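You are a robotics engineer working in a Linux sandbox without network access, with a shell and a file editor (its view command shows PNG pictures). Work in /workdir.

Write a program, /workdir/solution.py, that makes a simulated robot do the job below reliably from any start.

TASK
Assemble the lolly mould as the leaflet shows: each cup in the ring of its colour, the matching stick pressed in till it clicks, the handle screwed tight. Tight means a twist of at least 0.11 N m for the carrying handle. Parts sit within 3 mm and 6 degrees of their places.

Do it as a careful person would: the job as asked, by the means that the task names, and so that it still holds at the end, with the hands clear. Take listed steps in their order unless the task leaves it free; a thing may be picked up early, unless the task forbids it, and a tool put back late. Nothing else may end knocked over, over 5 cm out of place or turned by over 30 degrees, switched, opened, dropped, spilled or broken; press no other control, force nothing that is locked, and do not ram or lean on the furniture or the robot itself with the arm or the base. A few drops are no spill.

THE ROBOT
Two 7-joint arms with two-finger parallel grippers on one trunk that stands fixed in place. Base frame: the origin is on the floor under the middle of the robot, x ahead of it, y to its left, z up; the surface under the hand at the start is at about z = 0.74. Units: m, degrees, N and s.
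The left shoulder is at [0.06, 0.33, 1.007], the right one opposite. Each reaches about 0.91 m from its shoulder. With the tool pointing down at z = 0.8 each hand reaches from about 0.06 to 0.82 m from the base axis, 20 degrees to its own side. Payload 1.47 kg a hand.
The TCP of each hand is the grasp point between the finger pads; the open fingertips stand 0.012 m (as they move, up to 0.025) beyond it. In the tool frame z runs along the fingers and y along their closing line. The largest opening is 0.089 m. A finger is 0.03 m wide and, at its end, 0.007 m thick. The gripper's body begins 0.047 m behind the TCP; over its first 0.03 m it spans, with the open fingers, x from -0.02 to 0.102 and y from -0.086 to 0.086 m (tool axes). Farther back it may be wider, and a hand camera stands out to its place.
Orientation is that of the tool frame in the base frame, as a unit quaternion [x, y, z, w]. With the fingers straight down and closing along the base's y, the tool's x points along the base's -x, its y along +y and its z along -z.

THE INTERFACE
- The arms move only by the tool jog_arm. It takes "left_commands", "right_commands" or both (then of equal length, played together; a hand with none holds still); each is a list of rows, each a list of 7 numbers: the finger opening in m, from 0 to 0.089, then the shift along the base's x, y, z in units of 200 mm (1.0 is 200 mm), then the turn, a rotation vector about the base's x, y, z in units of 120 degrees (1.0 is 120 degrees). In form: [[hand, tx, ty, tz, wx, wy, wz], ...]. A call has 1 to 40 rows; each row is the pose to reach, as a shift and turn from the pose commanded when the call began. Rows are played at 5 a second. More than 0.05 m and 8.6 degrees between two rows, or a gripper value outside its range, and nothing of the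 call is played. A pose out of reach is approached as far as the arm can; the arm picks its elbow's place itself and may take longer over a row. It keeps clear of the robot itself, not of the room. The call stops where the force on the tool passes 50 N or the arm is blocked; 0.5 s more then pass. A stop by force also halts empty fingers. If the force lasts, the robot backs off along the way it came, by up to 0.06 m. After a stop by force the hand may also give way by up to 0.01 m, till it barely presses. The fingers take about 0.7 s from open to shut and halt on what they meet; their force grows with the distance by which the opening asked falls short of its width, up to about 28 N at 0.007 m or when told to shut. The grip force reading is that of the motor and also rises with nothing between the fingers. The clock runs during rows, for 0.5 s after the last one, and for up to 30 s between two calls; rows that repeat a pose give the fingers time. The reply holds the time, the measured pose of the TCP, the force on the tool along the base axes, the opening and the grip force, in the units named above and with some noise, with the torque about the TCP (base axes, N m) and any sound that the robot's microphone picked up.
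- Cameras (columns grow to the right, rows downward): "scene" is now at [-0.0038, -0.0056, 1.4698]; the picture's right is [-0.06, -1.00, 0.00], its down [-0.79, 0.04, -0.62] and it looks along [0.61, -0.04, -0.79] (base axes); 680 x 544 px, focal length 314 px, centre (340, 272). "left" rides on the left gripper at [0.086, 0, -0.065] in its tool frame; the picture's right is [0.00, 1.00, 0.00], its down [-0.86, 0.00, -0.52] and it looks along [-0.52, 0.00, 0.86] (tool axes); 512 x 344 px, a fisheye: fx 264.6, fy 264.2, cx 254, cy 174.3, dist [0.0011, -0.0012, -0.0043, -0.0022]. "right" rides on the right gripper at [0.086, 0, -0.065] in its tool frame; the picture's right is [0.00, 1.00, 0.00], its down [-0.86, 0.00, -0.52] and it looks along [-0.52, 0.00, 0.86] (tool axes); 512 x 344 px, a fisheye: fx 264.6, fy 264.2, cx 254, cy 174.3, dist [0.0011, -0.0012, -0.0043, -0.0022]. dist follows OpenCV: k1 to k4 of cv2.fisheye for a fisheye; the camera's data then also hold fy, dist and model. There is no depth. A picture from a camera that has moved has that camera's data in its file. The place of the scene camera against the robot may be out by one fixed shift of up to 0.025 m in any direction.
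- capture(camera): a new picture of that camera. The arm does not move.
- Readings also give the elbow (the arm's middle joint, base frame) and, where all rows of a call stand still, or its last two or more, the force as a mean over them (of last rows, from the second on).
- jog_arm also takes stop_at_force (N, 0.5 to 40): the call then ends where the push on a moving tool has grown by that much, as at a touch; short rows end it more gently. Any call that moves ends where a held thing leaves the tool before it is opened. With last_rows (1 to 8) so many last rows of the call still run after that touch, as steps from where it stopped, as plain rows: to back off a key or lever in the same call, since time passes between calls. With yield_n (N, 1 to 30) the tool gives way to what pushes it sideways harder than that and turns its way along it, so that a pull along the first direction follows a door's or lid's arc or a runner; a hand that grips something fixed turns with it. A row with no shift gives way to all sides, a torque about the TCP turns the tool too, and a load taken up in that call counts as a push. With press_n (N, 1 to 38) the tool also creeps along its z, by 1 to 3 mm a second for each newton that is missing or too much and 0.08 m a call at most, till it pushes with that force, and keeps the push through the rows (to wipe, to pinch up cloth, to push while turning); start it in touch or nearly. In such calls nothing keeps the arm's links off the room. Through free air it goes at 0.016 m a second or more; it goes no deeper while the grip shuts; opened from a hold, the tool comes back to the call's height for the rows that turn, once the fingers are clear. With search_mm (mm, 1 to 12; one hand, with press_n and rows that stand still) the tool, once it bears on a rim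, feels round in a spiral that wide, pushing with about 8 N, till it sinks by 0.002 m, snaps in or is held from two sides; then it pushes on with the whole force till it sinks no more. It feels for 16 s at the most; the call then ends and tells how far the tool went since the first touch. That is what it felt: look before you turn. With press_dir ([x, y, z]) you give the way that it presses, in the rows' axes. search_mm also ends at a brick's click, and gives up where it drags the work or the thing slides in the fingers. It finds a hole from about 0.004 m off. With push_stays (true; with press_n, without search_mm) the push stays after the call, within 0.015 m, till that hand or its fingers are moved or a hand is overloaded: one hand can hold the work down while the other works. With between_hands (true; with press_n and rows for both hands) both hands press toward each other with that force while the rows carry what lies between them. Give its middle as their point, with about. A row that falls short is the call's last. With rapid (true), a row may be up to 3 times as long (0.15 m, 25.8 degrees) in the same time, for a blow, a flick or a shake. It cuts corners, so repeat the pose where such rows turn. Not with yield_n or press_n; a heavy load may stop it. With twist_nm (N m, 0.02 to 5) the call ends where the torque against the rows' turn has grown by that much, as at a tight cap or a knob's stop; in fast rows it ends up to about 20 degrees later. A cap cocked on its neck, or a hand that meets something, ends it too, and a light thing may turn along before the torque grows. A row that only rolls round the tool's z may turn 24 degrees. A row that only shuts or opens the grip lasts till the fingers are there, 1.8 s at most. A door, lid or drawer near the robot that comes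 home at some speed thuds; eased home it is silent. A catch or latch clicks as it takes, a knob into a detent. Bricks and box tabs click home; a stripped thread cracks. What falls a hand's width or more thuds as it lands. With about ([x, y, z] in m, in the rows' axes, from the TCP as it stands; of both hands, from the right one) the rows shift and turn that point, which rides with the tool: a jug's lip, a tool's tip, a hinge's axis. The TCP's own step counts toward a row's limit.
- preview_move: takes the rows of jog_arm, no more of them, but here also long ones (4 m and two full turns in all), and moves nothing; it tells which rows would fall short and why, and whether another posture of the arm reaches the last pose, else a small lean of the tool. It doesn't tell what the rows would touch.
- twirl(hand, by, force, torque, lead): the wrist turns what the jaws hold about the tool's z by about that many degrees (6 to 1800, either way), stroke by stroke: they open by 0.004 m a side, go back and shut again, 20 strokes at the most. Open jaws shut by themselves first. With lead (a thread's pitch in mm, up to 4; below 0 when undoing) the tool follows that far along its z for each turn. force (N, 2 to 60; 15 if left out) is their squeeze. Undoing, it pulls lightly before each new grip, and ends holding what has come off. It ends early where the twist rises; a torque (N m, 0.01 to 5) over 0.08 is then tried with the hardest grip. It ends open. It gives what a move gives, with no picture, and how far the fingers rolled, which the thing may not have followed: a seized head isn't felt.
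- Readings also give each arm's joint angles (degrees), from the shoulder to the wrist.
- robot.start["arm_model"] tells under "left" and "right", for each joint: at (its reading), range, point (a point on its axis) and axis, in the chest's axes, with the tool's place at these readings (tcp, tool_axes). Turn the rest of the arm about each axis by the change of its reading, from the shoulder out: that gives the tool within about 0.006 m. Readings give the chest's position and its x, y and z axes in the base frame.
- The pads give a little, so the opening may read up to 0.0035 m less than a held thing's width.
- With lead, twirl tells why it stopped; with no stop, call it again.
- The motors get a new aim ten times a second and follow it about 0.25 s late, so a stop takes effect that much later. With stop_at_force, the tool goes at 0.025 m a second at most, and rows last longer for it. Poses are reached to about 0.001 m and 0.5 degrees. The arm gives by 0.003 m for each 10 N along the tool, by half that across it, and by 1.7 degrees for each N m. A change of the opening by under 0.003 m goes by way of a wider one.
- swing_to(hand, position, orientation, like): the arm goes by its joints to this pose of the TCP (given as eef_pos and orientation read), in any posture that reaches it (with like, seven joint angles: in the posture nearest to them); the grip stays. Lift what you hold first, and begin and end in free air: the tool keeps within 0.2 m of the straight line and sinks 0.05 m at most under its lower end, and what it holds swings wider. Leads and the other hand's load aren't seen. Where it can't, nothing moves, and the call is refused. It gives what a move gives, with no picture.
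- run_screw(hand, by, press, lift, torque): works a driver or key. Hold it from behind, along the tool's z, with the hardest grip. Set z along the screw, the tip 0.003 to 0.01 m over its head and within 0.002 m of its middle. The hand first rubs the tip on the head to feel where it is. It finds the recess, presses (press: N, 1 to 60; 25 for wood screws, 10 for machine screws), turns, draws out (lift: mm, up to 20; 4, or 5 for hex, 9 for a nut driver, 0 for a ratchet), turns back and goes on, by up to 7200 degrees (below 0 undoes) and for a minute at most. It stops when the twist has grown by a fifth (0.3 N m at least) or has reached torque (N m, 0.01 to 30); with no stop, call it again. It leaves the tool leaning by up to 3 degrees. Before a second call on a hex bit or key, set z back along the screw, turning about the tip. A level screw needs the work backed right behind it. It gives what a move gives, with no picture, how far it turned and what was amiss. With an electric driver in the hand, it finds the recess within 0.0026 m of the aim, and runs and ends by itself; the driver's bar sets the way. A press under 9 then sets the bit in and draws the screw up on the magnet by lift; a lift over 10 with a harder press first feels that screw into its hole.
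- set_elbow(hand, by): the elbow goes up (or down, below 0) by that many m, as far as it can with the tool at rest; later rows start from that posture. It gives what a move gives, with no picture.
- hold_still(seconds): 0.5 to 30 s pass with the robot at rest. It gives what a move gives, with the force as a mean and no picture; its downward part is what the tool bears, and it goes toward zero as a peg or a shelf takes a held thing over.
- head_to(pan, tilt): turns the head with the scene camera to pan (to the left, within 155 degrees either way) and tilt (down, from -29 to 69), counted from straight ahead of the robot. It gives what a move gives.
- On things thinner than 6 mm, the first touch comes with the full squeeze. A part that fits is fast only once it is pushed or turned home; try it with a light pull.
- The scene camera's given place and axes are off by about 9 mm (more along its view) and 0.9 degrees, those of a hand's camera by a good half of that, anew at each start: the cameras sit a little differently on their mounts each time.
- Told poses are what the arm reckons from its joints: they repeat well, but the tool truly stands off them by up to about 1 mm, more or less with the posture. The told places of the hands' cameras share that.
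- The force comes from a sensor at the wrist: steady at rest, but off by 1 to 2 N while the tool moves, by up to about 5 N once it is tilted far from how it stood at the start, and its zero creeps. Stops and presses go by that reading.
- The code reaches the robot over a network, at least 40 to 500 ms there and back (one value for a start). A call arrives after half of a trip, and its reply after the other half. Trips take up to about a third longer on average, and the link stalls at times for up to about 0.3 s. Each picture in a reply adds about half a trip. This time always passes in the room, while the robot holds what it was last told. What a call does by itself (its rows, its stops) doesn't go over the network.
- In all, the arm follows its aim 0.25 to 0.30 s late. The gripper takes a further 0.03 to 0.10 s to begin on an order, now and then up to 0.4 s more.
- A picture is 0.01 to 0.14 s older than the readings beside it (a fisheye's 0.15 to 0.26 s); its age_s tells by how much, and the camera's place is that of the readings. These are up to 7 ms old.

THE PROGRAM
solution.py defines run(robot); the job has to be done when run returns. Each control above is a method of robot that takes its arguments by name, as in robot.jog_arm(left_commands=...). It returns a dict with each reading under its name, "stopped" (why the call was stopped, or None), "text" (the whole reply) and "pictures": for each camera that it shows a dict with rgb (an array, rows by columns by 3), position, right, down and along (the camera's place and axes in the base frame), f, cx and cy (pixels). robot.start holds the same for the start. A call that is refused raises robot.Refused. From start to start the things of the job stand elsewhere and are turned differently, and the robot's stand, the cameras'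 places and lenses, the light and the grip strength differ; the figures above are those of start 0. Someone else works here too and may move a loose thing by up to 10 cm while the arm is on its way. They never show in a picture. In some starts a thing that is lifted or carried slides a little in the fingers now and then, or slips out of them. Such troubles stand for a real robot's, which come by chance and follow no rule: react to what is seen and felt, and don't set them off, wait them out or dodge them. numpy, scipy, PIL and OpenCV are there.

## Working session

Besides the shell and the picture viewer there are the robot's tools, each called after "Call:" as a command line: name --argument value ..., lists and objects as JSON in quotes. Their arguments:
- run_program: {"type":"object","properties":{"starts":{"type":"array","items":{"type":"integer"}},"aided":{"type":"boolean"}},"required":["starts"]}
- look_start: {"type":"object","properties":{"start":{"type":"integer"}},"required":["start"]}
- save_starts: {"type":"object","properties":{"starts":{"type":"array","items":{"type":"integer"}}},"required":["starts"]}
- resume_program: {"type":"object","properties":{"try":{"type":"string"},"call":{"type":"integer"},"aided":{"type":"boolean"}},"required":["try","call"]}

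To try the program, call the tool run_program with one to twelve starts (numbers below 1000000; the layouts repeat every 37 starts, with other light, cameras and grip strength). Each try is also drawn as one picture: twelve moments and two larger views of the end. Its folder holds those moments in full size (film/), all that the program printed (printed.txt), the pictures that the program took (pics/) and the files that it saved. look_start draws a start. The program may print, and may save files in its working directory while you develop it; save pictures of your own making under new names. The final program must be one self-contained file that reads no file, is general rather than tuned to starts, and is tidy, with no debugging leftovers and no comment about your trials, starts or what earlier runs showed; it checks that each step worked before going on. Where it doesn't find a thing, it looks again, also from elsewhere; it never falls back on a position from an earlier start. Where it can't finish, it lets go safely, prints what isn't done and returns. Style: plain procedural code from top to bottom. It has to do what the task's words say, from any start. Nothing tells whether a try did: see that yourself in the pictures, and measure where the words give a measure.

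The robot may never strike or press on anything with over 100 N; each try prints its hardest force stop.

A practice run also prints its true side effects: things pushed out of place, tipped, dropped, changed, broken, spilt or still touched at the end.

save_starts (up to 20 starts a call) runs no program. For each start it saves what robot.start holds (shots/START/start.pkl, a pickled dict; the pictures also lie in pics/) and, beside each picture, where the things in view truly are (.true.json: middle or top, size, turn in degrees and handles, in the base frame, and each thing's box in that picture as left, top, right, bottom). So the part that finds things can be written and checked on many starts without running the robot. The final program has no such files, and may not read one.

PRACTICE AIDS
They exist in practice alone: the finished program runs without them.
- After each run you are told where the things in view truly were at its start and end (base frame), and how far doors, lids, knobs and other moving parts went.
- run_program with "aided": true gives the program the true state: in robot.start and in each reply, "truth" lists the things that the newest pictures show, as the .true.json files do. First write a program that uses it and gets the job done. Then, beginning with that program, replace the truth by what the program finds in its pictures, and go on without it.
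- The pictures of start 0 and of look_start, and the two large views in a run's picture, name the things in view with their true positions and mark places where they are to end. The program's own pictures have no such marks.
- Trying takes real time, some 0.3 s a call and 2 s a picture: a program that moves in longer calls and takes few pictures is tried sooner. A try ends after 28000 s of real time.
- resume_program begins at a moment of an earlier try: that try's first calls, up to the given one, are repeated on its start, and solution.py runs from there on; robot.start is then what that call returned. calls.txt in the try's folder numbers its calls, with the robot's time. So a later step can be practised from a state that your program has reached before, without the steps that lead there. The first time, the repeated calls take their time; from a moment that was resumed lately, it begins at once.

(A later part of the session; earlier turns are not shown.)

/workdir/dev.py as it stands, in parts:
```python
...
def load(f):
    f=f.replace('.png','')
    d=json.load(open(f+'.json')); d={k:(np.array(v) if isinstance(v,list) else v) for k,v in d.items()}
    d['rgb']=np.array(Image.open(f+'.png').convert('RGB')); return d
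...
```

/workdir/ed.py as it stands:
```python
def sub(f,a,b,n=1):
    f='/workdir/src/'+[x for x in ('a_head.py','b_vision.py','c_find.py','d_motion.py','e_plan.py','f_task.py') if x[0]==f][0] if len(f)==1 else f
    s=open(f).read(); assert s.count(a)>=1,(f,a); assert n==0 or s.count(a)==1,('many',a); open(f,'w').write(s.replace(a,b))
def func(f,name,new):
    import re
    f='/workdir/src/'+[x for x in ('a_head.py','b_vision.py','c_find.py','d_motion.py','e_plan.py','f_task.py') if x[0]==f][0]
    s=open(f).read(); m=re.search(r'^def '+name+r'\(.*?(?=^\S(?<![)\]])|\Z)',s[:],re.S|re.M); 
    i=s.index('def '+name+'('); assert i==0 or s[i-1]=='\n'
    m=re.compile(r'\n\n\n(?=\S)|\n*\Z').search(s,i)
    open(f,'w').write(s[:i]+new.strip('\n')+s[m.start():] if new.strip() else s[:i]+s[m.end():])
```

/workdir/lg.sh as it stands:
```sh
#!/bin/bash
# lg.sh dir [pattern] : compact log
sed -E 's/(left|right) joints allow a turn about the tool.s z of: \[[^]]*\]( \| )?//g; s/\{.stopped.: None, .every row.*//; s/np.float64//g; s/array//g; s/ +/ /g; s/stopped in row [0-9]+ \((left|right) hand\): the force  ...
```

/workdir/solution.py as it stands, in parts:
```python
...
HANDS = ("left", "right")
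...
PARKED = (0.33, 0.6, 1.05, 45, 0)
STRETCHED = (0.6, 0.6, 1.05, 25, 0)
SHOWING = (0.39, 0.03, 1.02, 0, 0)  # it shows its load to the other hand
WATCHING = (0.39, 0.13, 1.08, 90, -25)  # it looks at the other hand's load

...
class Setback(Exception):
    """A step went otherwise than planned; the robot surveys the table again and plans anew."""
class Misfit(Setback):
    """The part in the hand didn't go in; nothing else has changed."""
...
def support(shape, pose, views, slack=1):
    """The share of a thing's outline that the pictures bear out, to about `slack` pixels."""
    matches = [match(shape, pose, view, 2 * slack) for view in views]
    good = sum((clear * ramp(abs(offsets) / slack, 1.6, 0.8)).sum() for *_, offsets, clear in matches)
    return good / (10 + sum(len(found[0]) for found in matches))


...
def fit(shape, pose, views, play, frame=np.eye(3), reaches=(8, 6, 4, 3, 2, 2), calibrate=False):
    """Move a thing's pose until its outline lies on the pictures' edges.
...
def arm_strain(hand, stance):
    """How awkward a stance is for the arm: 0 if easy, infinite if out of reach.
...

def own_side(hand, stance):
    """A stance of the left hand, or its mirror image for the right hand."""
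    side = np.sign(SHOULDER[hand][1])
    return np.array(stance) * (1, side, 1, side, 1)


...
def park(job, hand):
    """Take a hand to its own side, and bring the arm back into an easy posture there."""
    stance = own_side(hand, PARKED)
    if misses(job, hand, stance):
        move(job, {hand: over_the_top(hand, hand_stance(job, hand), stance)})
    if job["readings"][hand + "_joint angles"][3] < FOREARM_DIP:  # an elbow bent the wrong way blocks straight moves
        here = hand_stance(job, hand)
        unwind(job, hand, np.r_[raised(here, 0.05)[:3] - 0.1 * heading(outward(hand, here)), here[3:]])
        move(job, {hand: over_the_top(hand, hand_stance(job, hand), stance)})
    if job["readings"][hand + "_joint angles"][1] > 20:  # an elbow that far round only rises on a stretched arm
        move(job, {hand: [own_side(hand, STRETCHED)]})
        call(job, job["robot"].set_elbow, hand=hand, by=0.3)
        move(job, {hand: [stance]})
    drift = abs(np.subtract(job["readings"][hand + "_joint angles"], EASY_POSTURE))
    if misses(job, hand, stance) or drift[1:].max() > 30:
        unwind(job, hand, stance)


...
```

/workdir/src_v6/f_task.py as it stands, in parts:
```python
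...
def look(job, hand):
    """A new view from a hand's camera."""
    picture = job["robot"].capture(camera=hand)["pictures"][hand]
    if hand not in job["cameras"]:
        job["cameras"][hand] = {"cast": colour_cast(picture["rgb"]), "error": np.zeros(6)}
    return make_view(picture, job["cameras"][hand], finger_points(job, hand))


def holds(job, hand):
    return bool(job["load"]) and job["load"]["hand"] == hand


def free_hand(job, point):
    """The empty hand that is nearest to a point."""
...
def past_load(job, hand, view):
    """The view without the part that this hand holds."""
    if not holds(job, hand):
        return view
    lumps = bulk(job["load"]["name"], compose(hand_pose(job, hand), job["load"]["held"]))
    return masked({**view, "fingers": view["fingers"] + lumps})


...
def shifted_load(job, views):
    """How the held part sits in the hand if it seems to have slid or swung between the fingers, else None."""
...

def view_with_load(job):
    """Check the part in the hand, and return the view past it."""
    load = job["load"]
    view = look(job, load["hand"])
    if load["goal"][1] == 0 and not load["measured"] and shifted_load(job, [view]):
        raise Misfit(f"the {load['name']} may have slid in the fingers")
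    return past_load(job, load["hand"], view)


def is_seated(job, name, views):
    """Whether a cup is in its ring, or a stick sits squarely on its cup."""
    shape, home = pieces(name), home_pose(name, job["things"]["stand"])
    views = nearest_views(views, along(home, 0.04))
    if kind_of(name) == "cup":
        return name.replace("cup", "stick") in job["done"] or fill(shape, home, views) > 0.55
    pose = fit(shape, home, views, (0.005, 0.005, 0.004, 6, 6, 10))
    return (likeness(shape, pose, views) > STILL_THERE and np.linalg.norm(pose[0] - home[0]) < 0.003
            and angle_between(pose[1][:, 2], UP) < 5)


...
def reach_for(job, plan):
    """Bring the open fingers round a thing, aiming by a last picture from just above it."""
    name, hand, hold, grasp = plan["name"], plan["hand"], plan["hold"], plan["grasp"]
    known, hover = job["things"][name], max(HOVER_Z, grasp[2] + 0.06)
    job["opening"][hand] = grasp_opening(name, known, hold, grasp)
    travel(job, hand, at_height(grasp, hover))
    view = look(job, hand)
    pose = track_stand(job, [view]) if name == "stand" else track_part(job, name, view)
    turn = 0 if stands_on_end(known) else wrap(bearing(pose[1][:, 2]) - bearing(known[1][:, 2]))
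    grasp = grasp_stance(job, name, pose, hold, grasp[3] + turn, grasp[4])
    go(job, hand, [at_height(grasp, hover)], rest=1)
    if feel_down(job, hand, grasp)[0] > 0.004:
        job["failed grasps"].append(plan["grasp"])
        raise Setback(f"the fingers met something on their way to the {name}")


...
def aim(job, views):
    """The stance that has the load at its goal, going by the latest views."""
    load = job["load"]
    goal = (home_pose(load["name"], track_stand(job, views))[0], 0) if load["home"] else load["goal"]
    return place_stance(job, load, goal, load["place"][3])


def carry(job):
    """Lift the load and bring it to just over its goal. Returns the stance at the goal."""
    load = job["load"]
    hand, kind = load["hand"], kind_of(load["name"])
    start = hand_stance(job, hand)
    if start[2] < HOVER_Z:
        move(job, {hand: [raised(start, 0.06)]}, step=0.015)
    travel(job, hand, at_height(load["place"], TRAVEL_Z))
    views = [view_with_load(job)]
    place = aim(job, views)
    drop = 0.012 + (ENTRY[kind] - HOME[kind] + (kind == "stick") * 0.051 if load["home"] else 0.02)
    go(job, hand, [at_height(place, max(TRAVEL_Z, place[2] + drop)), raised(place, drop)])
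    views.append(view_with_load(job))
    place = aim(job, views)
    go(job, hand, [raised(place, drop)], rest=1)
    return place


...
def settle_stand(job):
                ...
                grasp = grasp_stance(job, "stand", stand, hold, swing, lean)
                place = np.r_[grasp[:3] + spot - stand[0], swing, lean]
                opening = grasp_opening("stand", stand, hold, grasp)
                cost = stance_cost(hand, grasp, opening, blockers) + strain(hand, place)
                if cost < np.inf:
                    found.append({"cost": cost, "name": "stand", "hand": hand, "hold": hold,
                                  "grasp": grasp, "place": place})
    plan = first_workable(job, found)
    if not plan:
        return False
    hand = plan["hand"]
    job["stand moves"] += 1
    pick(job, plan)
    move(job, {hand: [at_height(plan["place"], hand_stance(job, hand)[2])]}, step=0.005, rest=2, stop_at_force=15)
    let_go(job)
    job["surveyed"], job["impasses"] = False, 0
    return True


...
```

View /workdir/runs/019_start94/film.png

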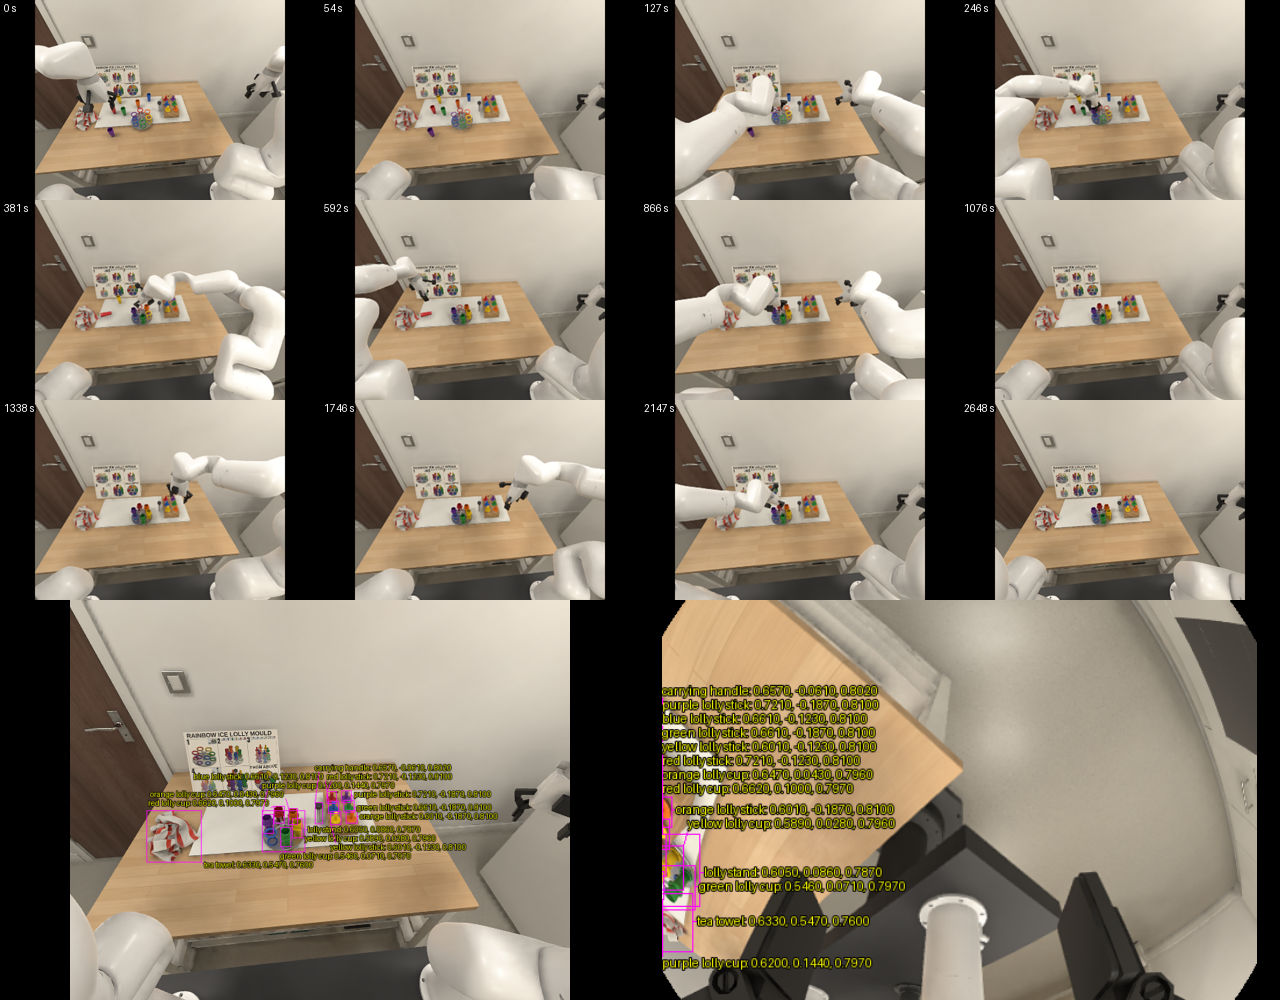

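```bash
cd /workdir && ls runs/019_start94/film runs/019_start94/pics | head -40; cat mont.py; ./lg.sh runs/019_start94 "heard|SETBACK" 260 | head -20
```

```text
runs/019_start94/film:
00_0s.png
01_54s.png
02_127s.png
03_246s.png
04_381s.png
05_592s.png
06_866s.png
07_1076s.png
08_1338s.png
09_1746s.png
10_2147s.png
11_2648s.png

runs/019_start94/pics:
000_left.json
000_left.png
000_right.json
000_right.png
000_scene.json
000_scene.png
008_left.json
008_left.png
009_right.json
009_right.png
012_left.json
012_left.png
013_right.json
013_right.png
015_left.json
015_left.png
016_right.json
016_right.png
019_left.json
019_left.png
020_right.json
020_right.png
024_left.json
024_left.png
027_left.json
import sys
from PIL import Image, ImageDraw
# usage: mont.py out scale cols files...
out,scale,cols=sys.argv[1],float(sys.argv[2]),int(sys.argv[3]); fs=sys.argv[4:]
ims=[]
for f in fs:
    box=None
    if '@' in f: f,b=f.split('@'); box=tuple(map(int,b.split(',')))
    im=Image.open(f).convert('RGB')
    if box: im=im.crop(box)
    im=im.resize((int(im.width*scale),int(im.height*scale)),Image.LANCZOS)
    ImageDraw.Draw(im).text((3,3),f.split('/')[-1],fill=(255,0,255))
    ims.append(im)
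w=max(i.width for i in ims);h=max(i.height for i in ims)
W=Image.new('RGB',(w*min(cols,len(ims)),h*((len(ims)+cols-1)//cols)))
for i,im in enumerate(ims): W.paste(im,((i%cols)*w,(i//cols)*h))
W.save(out)
 #141 t326 l n12 p[0.6622, 0.1778, 0.9998] F[-0.7, -2.3, -0.6] T0.0 g0.0 e1.23 j[-2, 32, 25, 70, -13, 80, -53] heard: thud | stopped in row 9 (left hand): the held thing left the tool; the commanded pose is now the measured one
SETBACK the red cup slipped out of the fingers last like 0.5939127840078461 sup 0.5939127840078461
SETBACK the blue cup may have slid in the fingers last like 0.6219406188386942 sup 0.33913337919458764
 #211 t495 r n15 p[0.362, -0.3537, 1.0654] F[-0.4, 0.8, 0.3] T-0.01 g0.0889 e1.29 j[-36, -30, 17, 126, 18, 92, 46] heard: thud, thud | stopped in row 8 (left hand): the held thing left the tool; the commanded pose is now the measured one
SETBACK the blue cup slipped out of the fingers last like 0.6219406188386942 sup 0.33913337919458764
SETBACK the blue cup isn't seen last like 0.6332606621566698 sup 0.6234457155795752
SETBACK the blue cup isn't seen last like 0.14516675658688422 sup 0.1646088566400768
SETBACK the blue cup isn't seen last like 0.23044084053016528 sup 0.23044084053016528
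SETBACK the blue cup isn't seen last like 0.1302278655716667 sup 0.18489910015496072
SETBACK the blue cup isn't seen last like 0.26936273614387457 sup 0.26936273614387457
SETBACK the blue cup isn't seen last like 0.18518939148161062 sup 0.20201365043543046
SETBACK the blue cup isn't seen last like 0.36577866014098354 sup 0.36577866014098354
SETBACK the blue cup isn't seen last like 0.23705444769214662 sup 0.23705444769214662
SETBACK the blue cup isn't seen last like 0.24984669090803965 sup 0.24984669090803965
SETBACK the blue cup isn't seen last like 0.3039573736793219 sup 0.3039573736793219
```

```bash
cd /workdir && ls runs/019_start94/pics/*.png | awk -F/ '{print $NF}' | awk -F_ '$1>=205 && $1<=240' | tr '\n' ' '; D=runs/019_start94; python mont.py v/a.png 0.8 3 $(ls $D/pics/*.png | awk -F/ '{split($NF,a,"_"); if (a[1]>=208 && a[1]<=226) print}' | head -9)
```

```text
211_left.png 213_left.png 216_left.png 220_left.png 227_left.png 229_left.png 239_left.png 
```

View /workdir/v/a.png

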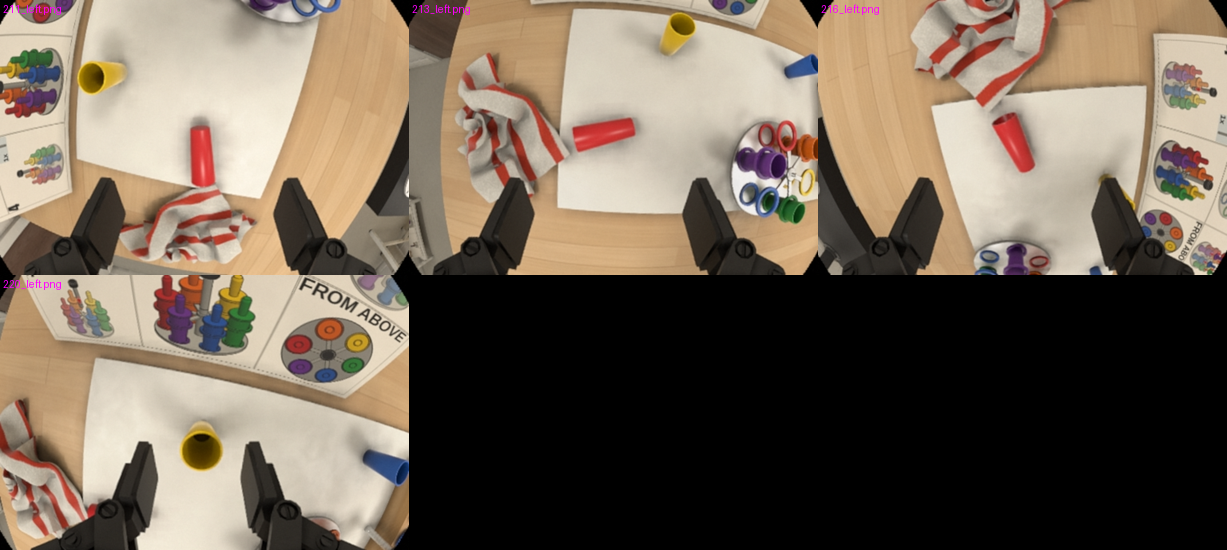

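View /workdir/runs/019_start94/film/05_592s.png

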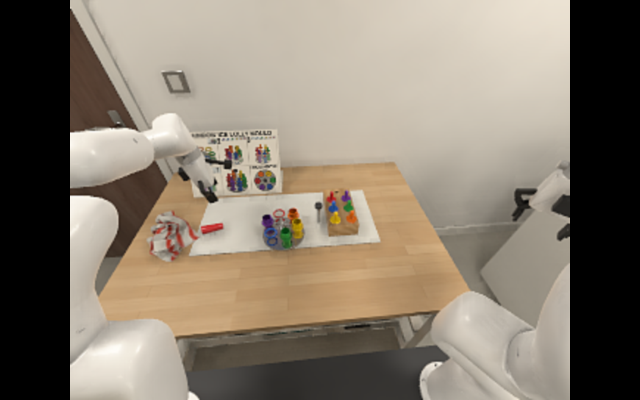

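```bash
cd /workdir && D=runs/019_start94; ls $D/pics/*.png | grep -v /000 | sed -n '61,84p' | awk -F/ '{print $NF}' | tr '\n' ' '; python mont.py v/a.png 0.62 4 $(ls $D/pics/*.png | grep -v /000 | sed -n '61,70p;77,86p')
```

```text
166_left.png 175_left.png 176_right.png 178_left.png 179_right.png 182_left.png 183_right.png 185_left.png 186_right.png 189_left.png 192_left.png 194_left.png 198_right.png 201_right.png 203_right.png 211_left.png 213_left.png 216_left.png 220_left.png 227_left.png 229_left.png 239_left.png 245_left.png 247_left.png 
```

View /workdir/v/a.png

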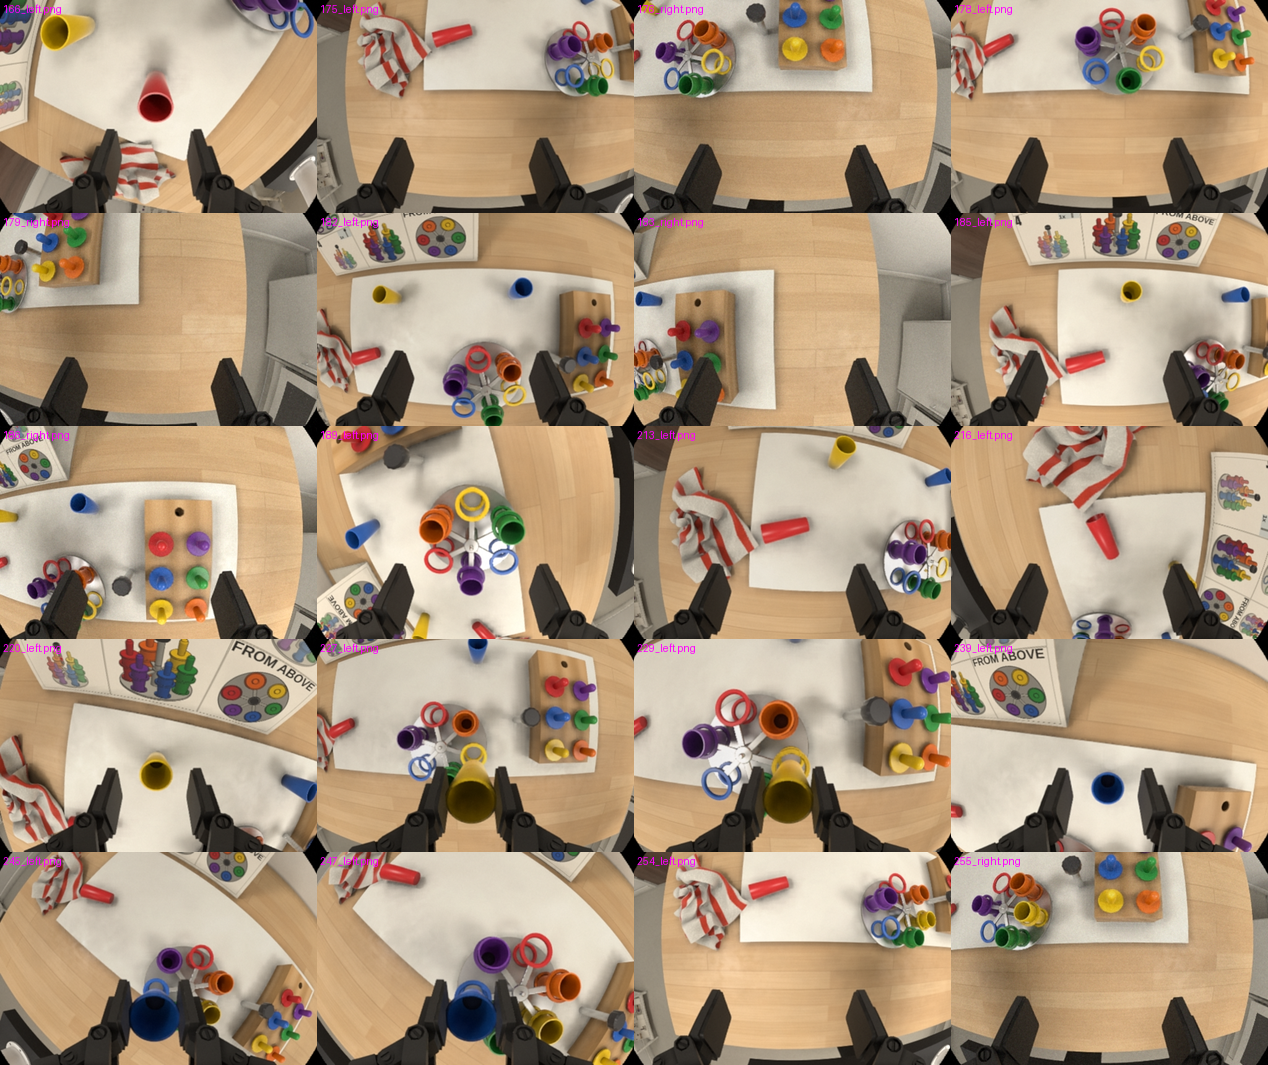

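```bash
cd /workdir && for s in 81 92 75 91 94; do echo == $s; ./lg.sh runs/019_start$s "SHIFT|^LOAD 2|SETBACK" 200 | grep -v "isn't seen last"; done; for s in 79 85; do echo == $s; ./lg.sh runs/019_start$s "SEATED.*stick|^WORK.*BGOPRY" 150; done
```

```text
== 81
LOAD 1 orange cup like 0.33 0.56 prior [0.6581 0.0015 0.9569] tilt 0.2 | SHIFT [-4.9 -0.8 0.1] [0.6533 0.0019 0.9558] tilt 0.5
SETBACK the orange cup may have slid in the fingers last like 0.6868913973665006 sup 0.1831203183829546
LOAD 2 orange cup like 0.4 0.72 prior [0.3811 0.0304 0.9761] tilt 12.2 | SHIFT [ 2.9 -0.7 -5.8] [0.3823 0.0305 0.9823] tilt 9.6
LOAD 1 green cup like 0.48 0.9 prior [0.3994 0.1004 0.9714] tilt 0.3 | SHIFT [-4.2 0.6 -0.5] [0.3967 0.101 0.9746] tilt 0.3
SETBACK the green cup may have slid in the fingers last like 0.8958521454261569 sup 0.4733998214144204
LOAD 2 green cup like 0.73 0.89 prior [ 0.3965 -0.0301 0.9891] tilt 41.7 | SHIFT [-4.3 0.9 0.3] [ 0.394 -0.0308 0.9903] tilt 38.3
LOAD 1 orange stick like 0.45 0.69 prior [0.6579 0.0018 0.9607] tilt 0.1 | SHIFT [-3.8 0.7 2.8] [0.6551 0.0004 0.9572] tilt 4.5
SETBACK the orange stick may have slid in the fingers last like 0.7520680426544646 sup 0.22437784204705166
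LOAD 2 orange stick like 0.76 0.78 prior [ 0.3825 -0.0303 0.9803] tilt 12.1
== 92
LOAD 1 orange cup like 0.39 0.66 prior [ 0.656 -0.059 0.9537] tilt 0.1 | SHIFT [-12. 1.1 0.2] [ 0.6499 -0.0623 0.9485] tilt 5.7
SETBACK the orange cup may have slid in the fingers last like 0.7164552479137184 sup 0.2865259468708518
LOAD 2 orange cup like 0.74 0.79 prior [0.3711 0.0303 0.9769] tilt 23.7
SETBACK the purple cup isn't where it was last like 0.3106098123939436 sup 0.8502702991459139
SETBACK the green cup isn't where it was last like 0.31672445448947306 sup 0.8619545409464677
LOAD 1 handle like 0.45 0.82 prior [ 0.69 -0.1079 0.9504] tilt 0.2 | SHIFT [-1.2 4.4 1.7] [ 0.6876 -0.1061 0.95 ] tilt 2.2
SETBACK the handle may have slid in the fingers last like 0.524839842261358 sup 0.35742833252351797
LOAD 2 handle like 0.43 0.46 prior [ 0.414 -0.0306 0.9746] tilt 44.8
== 75
LOAD 1 orange stick like 0.34 0.56 prior [ 0.6934 -0.0176 0.8984] tilt 0.2 | SHIFT [-0.9 -0.2 -0.1] [ 0.6925 -0.0179 0.8983] tilt 6.5
SETBACK the orange stick may have slid in the fingers last like 0.6974834142812992 sup 0.16130133781495512
LOAD 2 orange stick like 0.81 0.81 prior [ 0.3825 -0.0297 0.9816] tilt 11.9
== 91
SETBACK the red cup slipped out of the fingers last like 0.7389413003660311 sup 0.7389413003660311
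LOAD 1 red cup like 0.54 0.78 prior [ 0.4294 -0.0749 0.9581] tilt 0.2 | SHIFT [-1.4 0.9 -2.2] [ 0.4284 -0.0734 0.9602] tilt 0.6
SETBACK the red cup may have slid in the fingers last like 0.7150259675101335 sup 0.3633366077579169
LOAD 2 red cup like 0.72 0.76 prior [0.3905 0.0297 0.9777] tilt 0.1
== 94
SETBACK the red cup slipped out of the fingers last like 0.5939127840078461 sup 0.5939127840078461
LOAD 1 blue cup like 0.41 0.69 prior [0.5629 0.1299 0.8635] tilt 0.2 | SHIFT [16.2 0.1 6.4] [0.57 0.1358 0.867 ] tilt 11.3
SETBACK the blue cup may have slid in the fingers last like 0.6219406188386942 sup 0.33913337919458764
SETBACK the blue cup slipped out of the fingers last like 0.6219406188386942 sup 0.33913337919458764
== 79
WORK BGOPRYbgopry cpu 72
SEATED red stick True 0.6 [-0.7 0.8 0.6] [ 0.6114 -0.0181 0.8315] tilt 0.3
SEATED orange stick True 0.61 [-0.1 0.6 0.3] [ 0.5655 -0.0561 0.8312] tilt 0.3
SEATED yellow stick True 0.62 [1. 0. 1.] [ 0.5106 -0.0352 0.8319] tilt 0.4
SEATED green stick True 0.57 [-0.1 0.3 0.2] [0.5 0.0243 0.8311] tilt 0.6
SEATED blue stick True 0.58 [ 0.4 -0.1 0.6] [0.5471 0.0617 0.8316] tilt 0.5
SEATED purple stick True 0.62 [0.2 0.1 0.6] [0.603 0.0405 0.8317] tilt 0.4
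WORK BGOPRYbgopry cpu 73
WORK BGOPRYbghopry cpu 75
WORK BGOPRYbghopry cpu 75
SEATED red stick True 0.58 [-0.5 0.6 -0. ] [ 0.6112 -0.0184 0.831 ] tilt 0.4
SEATED orange stick True 0.57 [-0.1 0.2 0.3] [ 0.565 -0.0565 0.8313] tilt 0.2
SEATED yellow stick True 0.55 [0.9 0. 0.6] [ 0.51 -0.0351 0.8315] tilt 0.8
SEATED green stick False 0.54 [ 5.4 -1.4 1.2] [0.5052 0.0228 0.8322] tilt 2.9
SEATED blue stick True 0.47 [0.5 0.3 0.6] [0.5469 0.0621 0.8316] tilt 0.2
SEATED purple stick True 0.51 [ 0.4 0.2 -0. ] [0.6029 0.0405 0.831 ] tilt 0.7
SEATED red stick True 0.59 [-0.5 0.6 0.1] [ 0.6113 -0.0182 0.8311] tilt 0.2
SEATED orange stick True 0.61 [0. 0.1 0.1] [ 0.565 -0.0564 0.8312] tilt 0.5
SEATED yellow stick True 0.61 [ 1. -0.3 0.4] [ 0.51 -0.0352 0.8315] tilt 0.8
SEATED green stick True 0.61 [-0.2 0.2 0.4] [0.4996 0.0246 0.8314] tilt 0.3
SEATED blue stick True 0.58 [0.4 0.2 0.3] [0.5469 0.0623 0.8313] tilt 0.7
SEATED purple stick True 0.6 [0.4 0.2 0.5] [0.6028 0.0407 0.8315] tilt 0.1
== 85
WORK BGOPRYbgopry cpu 115
SEATED red stick True 0.6 [ 0.3 -0.4 0.5] [0.657 0.0951 0.8316] tilt 0.7
SEATED orange stick True 0.6 [-0.2 0.1 0.2] [0.7091 0.0665 0.8313] tilt 0.0
SEATED yellow stick True 0.63 [ 0.2 -0.4 0.4] [0.7104 0.006 0.8314] tilt 0.2
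SEATED green stick True 0.57 [-0.1 0.7 0.7] [ 0.6587 -0.0238 0.8317] tilt 0.1
SEATED blue stick True 0.54 [0.7 0.4 0.5] [0.607 0.005 0.8316] tilt 0.7
SEATED purple stick True 0.62 [ 0.7 -0.4 0.4] [0.606 0.0642 0.8315] tilt 0.3
WORK BGOPRYbgopry cpu 116
WORK BGOPRYbghopry cpu 117
WORK BGOPRYbghopry cpu 117
SEATED red stick True 0.52 [ 0.2 -0.2 0.3] [0.6572 0.0955 0.8314] tilt 0.1
SEATED orange stick True 0.57 [-0.3 0. 0.2] [0.7091 0.0665 0.8312] tilt 0.8
SEATED yellow stick True 0.56 [ 0.3 -0.4 0.2] [0.7106 0.0061 0.8312] tilt 0.2
SEATED green stick True 0.48 [0.1 0.7 0.5] [ 0.6589 -0.0236 0.8315] tilt 0.7
SEATED blue stick True 0.51 [0.6 0.3 0.2] [0.607 0.0052 0.8313] tilt 1.0
SEATED purple stick False 0.53 [ 4.9 -2.8 1.4] [0.6104 0.0621 0.8325] tilt 2.8
SEATED red stick True 0.6 [ 0.3 -0.4 0.7] [0.6572 0.0953 0.8318] tilt 0.5
SEATED orange stick True 0.6 [-0.3 0. 1.1] [0.709 0.0666 0.8321] tilt 0.0
SEATED yellow stick True 0.6 [ 0.3 -0.4 0.6] [0.7106 0.0061 0.8316] tilt 0.4
SEATED green stick True 0.56 [0.1 0.7 0.2] [ 0.6589 -0.0236 0.8312] tilt 0.7
SEATED blue stick True 0.61 [0.6 0.3 0.3] [0.607 0.0051 0.8314] tilt 0.2
SEATED purple stick True 0.6 [ 0.7 -0.5 0.1] [0.6061 0.0644 0.8312] tilt 1.0
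```

```bash
cd /workdir && for d in runs/019_start*; do ./lg.sh $d "SEATED.*stick" 100 | awk '{print $2,$4,$5,$6,$7,$8,$9}' | tr '\n' ';' | cut -c1-600; echo; done; ./lg.sh runs/019_start92 . 200 | grep -B7 "isn't where" | cut -c1-220
```

```text
red True 0.57 [ 0.8 0.2 -0.3];orange True 0.49 [-0.2 1. -0. ];yellow True 0.55 [-0.2 0.6 -0.7] [;green True 0.59 [ 0.2 0.4 -0.8];blue True 0.59 [ 0.8 -0.5 -1.;purple True 0.59 [-0. -0.2 -0.5] [0.6748;red True 0.55 [ 0.6 0.3 -1.1];orange True 0.58 [0.2 1. 0.7] [;yellow True 0.5 [-0.1 0.2 0. ];green True 0.53 [-0.1 0.3 -0.3] [0.5961;blue True 0.58 [ 0.5 -0.6 -0.9];purple True 0.46 [-0.5 0. -0.9] [0.6747;

red True 0.57 [-0.2 0.1 0.5] [;orange True 0.64 [ 0.4 -0.5 1.;yellow True 0.64 [ 0.3 -0.2 1.;green True 0.54 [0.1 1. 0.3] [;blue True 0.58 [ 0.4 -0.2 1.1];purple True 0.64 [0.5 0.2 0.9] [;red True 0.57 [ 0. -0. 0.5];orange True 0.48 [ 0.5 -0.5 0.2];yellow True 0.58 [ 0.3 -0.3 0.1];green True 0.5 [-0.3 0.9 -0.2] [;blue True 0.53 [ 0.4 -0.1 0.1];purple True 0.54 [0.7 0.4 0.4] [;

red True 0.6 [-0.7 0.8 0.6] [;orange True 0.61 [-0.1 0.6 0.3] [;yellow True 0.62 [1. 0. 1.] [;green True 0.57 [-0.1 0.3 0.2] [0.5;blue True 0.58 [ 0.4 -0.1 0.6];purple True 0.62 [0.2 0.1 0.6] [0.603;red True 0.58 [-0.5 0.6 -0. ];orange True 0.57 [-0.1 0.2 0.3] [;yellow True 0.55 [0.9 0. 0.6] [;green False 0.54 [ 5.4 -1.4 1.2];blue True 0.47 [0.5 0.3 0.6] [0.5469;purple True 0.51 [ 0.4 0.2 -0.;red True 0.59 [-0.5 0.6 0.1] [;orange True 0.61 [0. 0.1 0.1] [;yellow True 0.61 [ 1. -0.3 0.4];green True 0.61 [-0.2 0.2 0.4] [0.4996;blue True 0.58 [0.4 0.2 0.3] [0.5469;purple True 0.6 [0.4 0.2 0.5] [0.

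red True 0.61 [0.5 0.6 0.2] [;orange True 0.53 [ 0.6 -1. 0.8];yellow True 0.55 [-0.4 -0.2 0.9] [;green True 0.55 [-0.2 -0. 1.7] [;blue True 0.62 [0.1 0.8 2.1] [;purple True 0.59 [1.3 0.1 1.9] [;red True 0.5 [0.4 0.7 0.3] [;orange True 0.52 [ 0.6 -0.9 -0.1];yellow True 0.58 [-0.1 -0.3 -0. ];green True 0.49 [ 0.5 -0.2 0.8];blue True 0.53 [0.3 0.5 1.1] [;purple True 0.6 [1.3 0.1 1. ];

red True 0.6 [ 0.3 -0.4 0.5];orange True 0.6 [-0.2 0.1 0.2] [0.7091;yellow True 0.63 [ 0.2 -0.4 0.4];green True 0.57 [-0.1 0.7 0.7] [;blue True 0.54 [0.7 0.4 0.5] [0.607;purple True 0.62 [ 0.7 -0.4 0.4];red True 0.52 [ 0.2 -0.2 0.3];orange True 0.57 [-0.3 0. 0.2] [0.7091;yellow True 0.56 [ 0.3 -0.4 0.2];green True 0.48 [0.1 0.7 0.5] [;blue True 0.51 [0.6 0.3 0.2] [0.607;purple False 0.53 [ 4.9 -2.8 1.4];red True 0.6 [ 0.3 -0.4 0.7];orange True 0.6 [-0.3 0. 1.1] [0.709;yellow True 0.6 [ 0.3 -0.4 0.6];green True 0.56 [0.1 0.7 0.2] [;blue True 0.61 [0.6 0.3 0.3] [0.607;purple True 0.6 [ 0.7 -0.5 

red True 0.56 [-0.3 -0.2 0.5] [;orange True 0.61 [0.4 0.4 0.6] [;yellow True 0.62 [0.5 0.5 1.3] [;green True 0.63 [0.8 0.6 0.1] [;blue True 0.61 [0.1 0. 0.4] [;purple True 0.56 [-0.2 0.5 0.7] [;red True 0.53 [-0.2 -0.2 0.5] [;orange True 0.56 [0.6 0.1 0.6] [;yellow True 0.53 [0.3 0.5 0.9] [;green True 0.52 [-0.2 0.2 -1.3] [;blue True 0.52 [-0.1 0.1 -0.3] [;purple True 0.54 [-0.2 0.4 0.2] [;

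red True 0.5 [ 1. -0.2 1.1];orange True 0.46 [0.4 0.9 1.4] [;yellow True 0.55 [ 0.6 -0.6 0.5];green True 0.62 [-0.4 -0.6 0.7] [;blue True 0.56 [ 0.1 -0.1 1.4];purple True 0.59 [ 1.1 -0. 1.7];red True 0.47 [ 0.7 -0. -0.;orange True 0.42 [0.1 0.6 0.7] [;yellow True 0.56 [ 0.3 -0.6 0.5];green True 0.59 [-0.4 -0.5 0.8] [;blue True 0.5 [0.1 0.1 1.7] [;purple True 0.53 [0.7 0.3 1.4] [;


PLAN 0 None
PLAN 0 None
 #167 preview ['left_commands'] every row is in reach
 #168 preview ['left_commands'] every row is in reach
PLAN 64 {'cost': (2.14), 'name': 'purple cup', 'hand': 'left', 'grasp': ([ 0.8034, 0.2487, 0.8344, -51.2423, 36. ]), 'hold': (0.08648199992281741), 'misfits': 0, 'place': ([ 0.6644, -0.1628, 0.8425, -
 #169 t374 l n20 p[0.8035, 0.2491, 0.8995] F[-0.1, 0.2, 0.3] T-0.02 g0.0516 e1.14 j[-30, 56, 49, 74, -15, 40, -48] 
 #170 pic 51 left
SETBACK the purple cup isn't where it was last like 0.3106098123939436 sup 0.8502702991459139
--
PLAN 0 None
PLAN 0 None
 #228 preview ['left_commands'] every row is in reach
 #229 preview ['left_commands'] every row is in reach
PLAN 20 {'cost': (3.74), 'name': 'green cup', 'hand': 'left', 'grasp': ([ 0.7934, 0.0905, 0.8343, -48.0833, 36. ]), 'hold': (0.08648199992281741), 'misfits': 0, 'place': ([ 0.7496, -0.1031, 0.8425, -4
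 #230 t512 l n17 p[0.7927, 0.0902, 0.8999] F[-0.3, 0.4, 0.4] T-0.02 g0.0513 e1.17 j[10, 46, 8, 73, 26, 33, -54] 
 #231 pic 72 left
SETBACK the green cup isn't where it was last like 0.31672445448947306 sup 0.8619545409464677
```

```bash
cd /workdir && D=runs/019_start94/pics; python mont.py v/a.png 2.6 3 $D/245_left.png@175,170,335,330 $D/247_left.png@175,170,335,330; for d in runs/01[1-69]_start*; do [ -f $d/log.txt ] && python - $d <<'E'
import sys,re
L=open(sys.argv[1]+'/log.txt').read().split('\n'); t=None; tp=None; drop=False
for i,l in enumerate(L):
    m=re.search(r'#\d+ t(\d+) ',l)
    if m: t=int(m.group(1))
    if l.startswith('TRACK'): tp=t; nm=l[6:20]; drop=False
    if l.startswith('DROP'): drop=True
    if l.startswith('SETBACK') and 'slipped' in l and not drop:
        prev=[x for x in L[i-3:i] if re.search(r'#\d+ t',x)][-1]
        print(sys.argv[1][5:],l[8:24],'dt',t-(tp or 0),re.search(r'p\[.*?\]',prev).group(0),re.search(r' n\d+',prev).group(0),(re.search(r'row \d+',prev) or [''])[0])
E
done
```

```text
011_start1 the purple stick dt 7 p[0.7148, -0.2545, 0.9112]  n4 
011_start19 the orange stick dt 7 p[0.5492, -0.2882, 0.9098]  n4 
011_start23 the blue cup sli dt 10 p[0.5803, -0.0269, 1.0]  n11 
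011_start23 the red cup slip dt 10 p[0.3957, -0.0274, 0.9999]  n20 row 7
011_start23 the blue cup sli dt 22 p[0.3752, -0.112, 0.9998]  n15 row 11
012_start15 the blue cup sli dt 6 p[0.5213, -0.1598, 0.8894]  n4 
012_start15 the orange cup s dt 10 p[0.701, -0.0743, 0.9985]  n12 row 11
012_start23 the yellow cup s dt 8 p[0.6806, 0.1799, 0.895]  n4 row 4
014_start10 the blue cup sli dt 12 p[0.3296, -0.6012, 1.05]  n18 
014_start10 the green cup sl dt 8 p[0.7547, 0.3803, 0.8937]  n4 
014_start3 the orange cup s dt 10 p[0.5996, 0.2827, 0.9907]  n17 row 7
014_start4 the handle slipp dt 8 p[0.807, -0.1808, 0.9204]  n4 
016_start37 the purple stick dt 22 p[0.33, -0.5997, 1.0507]  n16 row 1
016_start38 the blue cup sli dt 12 p[0.7391, 0.315, 0.8932]  n13 row 1
016_start38 the handle slipp dt 28 p[0.3898, -0.0304, 1.02]  n16 row 16
016_start39 the stand slippe dt 132 p[0.5551, -0.0659, 0.8578]  n10 row 10
016_start39 the orange cup s dt 20 p[0.3483, 0.5345, 1.0454]  n11 row 11
016_start44 the handle slipp dt 86 p[0.3806, 0.1025, 1.0229]  n18 row 15
019_start91 the red cup slip dt 10 p[0.5137, -0.0274, 1.0006]  n13 row 9
019_start94 the red cup slip dt 11 p[0.6622, 0.1778, 0.9998]  n12 row 9
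019_start94 the blue cup sli dt 21 p[0.362, -0.3537, 1.0654]  n15 row 8
```

View /workdir/v/a.png

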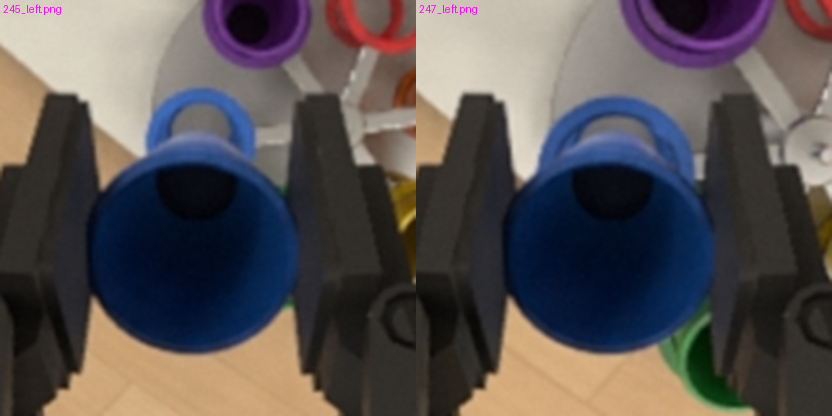

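```bash
cd /workdir && D=runs/019_start94; python - <<'E'
import glob,json,numpy as np,cv2
from PIL import Image
fs=sorted(f for f in glob.glob('runs/019_start94/pics/*.png') if int(f.split('/')[-1].split('_')[0])>=254)[:60]
for f in fs:
    j=json.load(open(f[:-4]+'.json')); im=np.array(Image.open(f).convert('RGB'))
    h=cv2.cvtColor(im,cv2.COLOR_RGB2HSV); m=((abs(h[...,0].astype(int)-108)<10)&(h[...,1]>110)&(h[...,2]>25)).astype(np.uint8)
    n,l,s,c=cv2.connectedComponentsWithStats(m)
    R=np.column_stack([j['right'],j['down'],j['along']]); p=np.array(j['position'])
    for k in range(1,n):
        if s[k,4]<6: continue
        u=(c[k]-(j['cx'],j['cy']))/j['f']; r=np.hypot(*u); d=R@np.r_[np.sin(r)*u/r,np.cos(r)]
        q=p+d*(0.78-p[2])/d[2]
        if q[0]<0.45 or abs(q[1])>0.5: print(f.split('/')[-1],s[k,4],c[k].round(),q.round(2),p.round(2))
E
```

```text
1034_left.png 104 [ 41. 320.] [1.21 0.52 0.78] [0.73 0.08 1.03]
1041_left.png 18 [  2. 182.] [1.09 0.53 0.78] [0.76 0.31 1.03]
296_left.png 84 [ 38. 323.] [1.23 0.53 0.78] [0.71 0.07 1.03]
```

```bash
cd /workdir && cat > ch13.py <<'E'
from ed import *
sub('a','''STRETCHED = (0.6, 0.6, 1.05, 25, 0)
SHOWING = (0.39, 0.03, 1.02, 0, 0)  # it shows its load to the other hand
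WATCHING = (0.39, 0.13, 1.08, 90, -25)  # it looks at the other hand's load''',
'''WAITING = (0.52, 0.4, 1.05, 10, 0)  # parked with a load, which stays well over the table
STRETCHED = (0.65, 0.45, 1.05, 10, 0)
SHOWING = (0.5, 0.03, 1.02, 0, 0)  # it shows its load to the other hand
WATCHING = (0.5, 0.13, 1.08, 90, -25)  # it looks at the other hand's load''')
func('f','holds','')
sub('d','''def own_side(hand, stance):''','''def holds(job, hand):
    return bool(job["load"]) and job["load"]["hand"] == hand


def own_side(hand, stance):''')
sub('d','''    stance = own_side(hand, PARKED)
''','''    stance = own_side(hand, WAITING if holds(job, hand) else PARKED)
''')
func('f','view_with_load','')
sub('f','''    views = [view_with_load(job)]
    place = aim(job, views)
''','''    view = look(job, hand)
    if load["goal"][1] == 0 and not load["measured"] and shifted_load(job, [view]):
        raise Misfit(f"the {load['name']} may have slid in the fingers")
    views = [past_load(job, hand, view)]
    place = aim(job, views)
''')
sub('f','''    views.append(view_with_load(job))''','''    views.append(past_load(job, hand, look(job, hand)))''')
sub('f','''    pose = fit(shape, home, views, (0.005, 0.005, 0.004, 6, 6, 10))
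    return''','''    near = fit(shape, home, views, (0.002, 0.002, 0.002, 2, 2, 10), reaches=(3, 2, 2))
    loose = fit(shape, home, views, (0.005, 0.005, 0.004, 6, 6, 10))
    pose = near if support(shape, near, views) > 0.85 * support(shape, loose, views) else loose
    return''')
sub('f','''    if not plan:
        job["impasses"] += bool(names)
        raise Setback(f"no way was found to bring in the {job['part']}" if names else f"the {job['part']} isn't seen")
''','''    if not names:
        job["setbacks"][job["part"]] += 2  # the whole table has been searched
        raise Setback(f"the {job['part']} isn't seen")
    if not plan:
        job["impasses"] += 1
        raise Setback(f"no way was found to bring in the {job['part']}")
''')
E
python ch13.py && ./build.sh && grep -n "^def bring_part" -A28 src/f_task.py; grep -n "^def free_hand" -B8 src/f_task.py; grep -n "^def is_seated" -B6 src/f_task.py; python - <<'E'
from solution import *
for h in HANDS:
    print([round(arm_strain(h,own_side(h,s)),2) for s in (PARKED,WAITING,STRETCHED,SHOWING,WATCHING,(0.6,0.6,1.05,25,0),(0.39,0.13,1.08,90,-25))])
E
cat dev.py | head -40
```

```text
1779 solution.py
425:def bring_part(job):
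426-    """Take the part that is easiest to handle to its place, or else to a spot that is handier."""
427-    if job["load"]:
428-        measure_load(job)
429-        names = [job["load"]["name"]]
430-    else:
431-        names = [name for name in next_parts(job) if name in job["things"]]
432-    job["part"] = (names or next_parts(job))[0]
433-    fallen = [name for name in names if name in STICKS and not job["load"] and not is_upright(job["things"][name])]
434-    plan = choose_plan(job, fallen) or choose_plan(job, names)  # a fallen stick needs the room that others would take
435-    if not names:
436-        job["setbacks"][job["part"]] += 2  # the whole table has been searched
437-        raise Setback(f"the {job['part']} isn't seen")
438-    if not plan:
439-        job["impasses"] += 1
440-        raise Setback(f"no way was found to bring in the {job['part']}")
441-    job["part"], job["impasses"] = plan["name"], 0
442-    if job["load"]:
443-        job["load"] = plan
444-    else:
445-        pick(job, plan)
446-    put(job)
447-
448-
449-def work(job):
450-    """Do the next step."""
451-    stage_is_over = job["done"] in ({*CUPS}, {*CUPS, *STICKS}) or (job["tight"] and not next_parts(job))
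452-    if not job["surveyed"]:
453-        survey(job)
10-def look(job, hand):
11-    """A new view from a hand's camera."""
12-    picture = job["robot"].capture(camera=hand)["pictures"][hand]
13-    if hand not in job["cameras"]:
14-        job["cameras"][hand] = {"cast": colour_cast(picture["rgb"]), "error": np.zeros(6)}
15-    return make_view(picture, job["cameras"][hand], finger_points(job, hand))
16-
17-
18:def free_hand(job, point):
182-    travel(job, other, own_side(other, WATCHING))
183-    from_side = masked(look(job, other), finger_points(job, hand))
184-    load["held"] = shifted_load(job, [look(job, hand), from_side]) or load["held"]
185-    load["measured"] = True
186-
187-
188:def is_seated(job, name, views):
[np.float64(0.0), np.float64(0.0), np.float64(0.0), np.float64(0.0), np.float64(0.52), np.float64(0.0), np.float64(0.65)]
[np.float64(0.0), np.float64(0.0), np.float64(0.0), np.float64(0.0), np.float64(0.52), np.float64(0.0), np.float64(0.65)]
import numpy as np, json, cv2, pickle, glob
from PIL import Image
np.set_printoptions(precision=4,suppress=True,linewidth=200)
def load(f):
    f=f.replace('.png','')
    d=json.load(open(f+'.json')); d={k:(np.array(v) if isinstance(v,list) else v) for k,v in d.items()}
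    d['rgb']=np.array(Image.open(f+'.png').convert('RGB')); return d
def truth(i):
    T={}
    for c in ('scene','left','right'):
        for t in json.load(open(f'shots/{i}/pics/000_{c}.true.json'))['things']: T[t['name']]=t
    return T
def src(*names):
    g={}
    exec('\n'.join(open(f).read() for f in sorted(glob.glob('/workdir/src/*.py')) if not names or f.split('/')[-1][0] in names),g)
    return g
COL=("red", "orange", "yellow", "green", "blue", "purple")
TN={'stand':'lolly stand','handle':'carrying handle',**{f'{c} {k}':f'{c} lolly {k}' for c in COL for k in('stick','cup')}}
MID={'stand':.0385,'cup':.04,'stick':0,'handle':.054}
def events(d):
    E=pickle.load(open(d+'/events.pkl','rb')); fs=[f for f in sorted(glob.glob(d+'/pics/*.png'),key=lambda f:int(f.split('/')[-1].split('_')[0])) if not f.split('/')[-1].startswith('000')]
    for e,f in zip(E,fs): e['file']=f; assert e['hand'] in f,(e['hand'],f)
    for e in E: e['cams']=e['cams'] if len(e['cams'])==2 and np.any(e['cams']['left']['error']) else E[min(15,len(E)-1)]['cams']
    return E
def view_of(g,e):
    o,A=e['tool']; fing=[o+g['box_points'](*b,.005).reshape(-1,3)@A.T for b in g['finger_boxes'](e['gap'])]
    return g['make_view'](load(e['file']),e['cams'][e['hand']],fing)
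def draw(g,view,things,scale=3,reach=2,box=None,mask=True):
    im=cv2.resize(np.clip(view['rgb']*220,0,255).astype(np.uint8),None,fx=scale,fy=scale,interpolation=cv2.INTER_CUBIC)
    if mask:
        cs,_=cv2.findContours(cv2.resize(view['open'],None,fx=scale,fy=scale,interpolation=0),cv2.RETR_LIST,cv2.CHAIN_APPROX_SIMPLE); cv2.drawContours(im,cs,-1,(0,160,0),1)
    for n,pose in things:
        m=g['match'](g['pieces'](n) if isinstance(n,str) else n,pose,view,reach)
        if not len(m[0]): continue
        uv=g['project'](view,m[0])[0]
        for (u,v),o,c in zip(uv,m[3],m[4]):
            cv2.circle(im,(int((u+.5)*scale*8),int((v+.5)*scale*8)),8,(0,255,255) if c>.3 and abs(o)<1 else (255,0,255),-1,cv2.LINE_AA,3)
    if box: im=im[box[1]*scale:box[3]*scale,box[0]*scale:box[2]*scale]
    return im
def tile(ims,cols,out):
```

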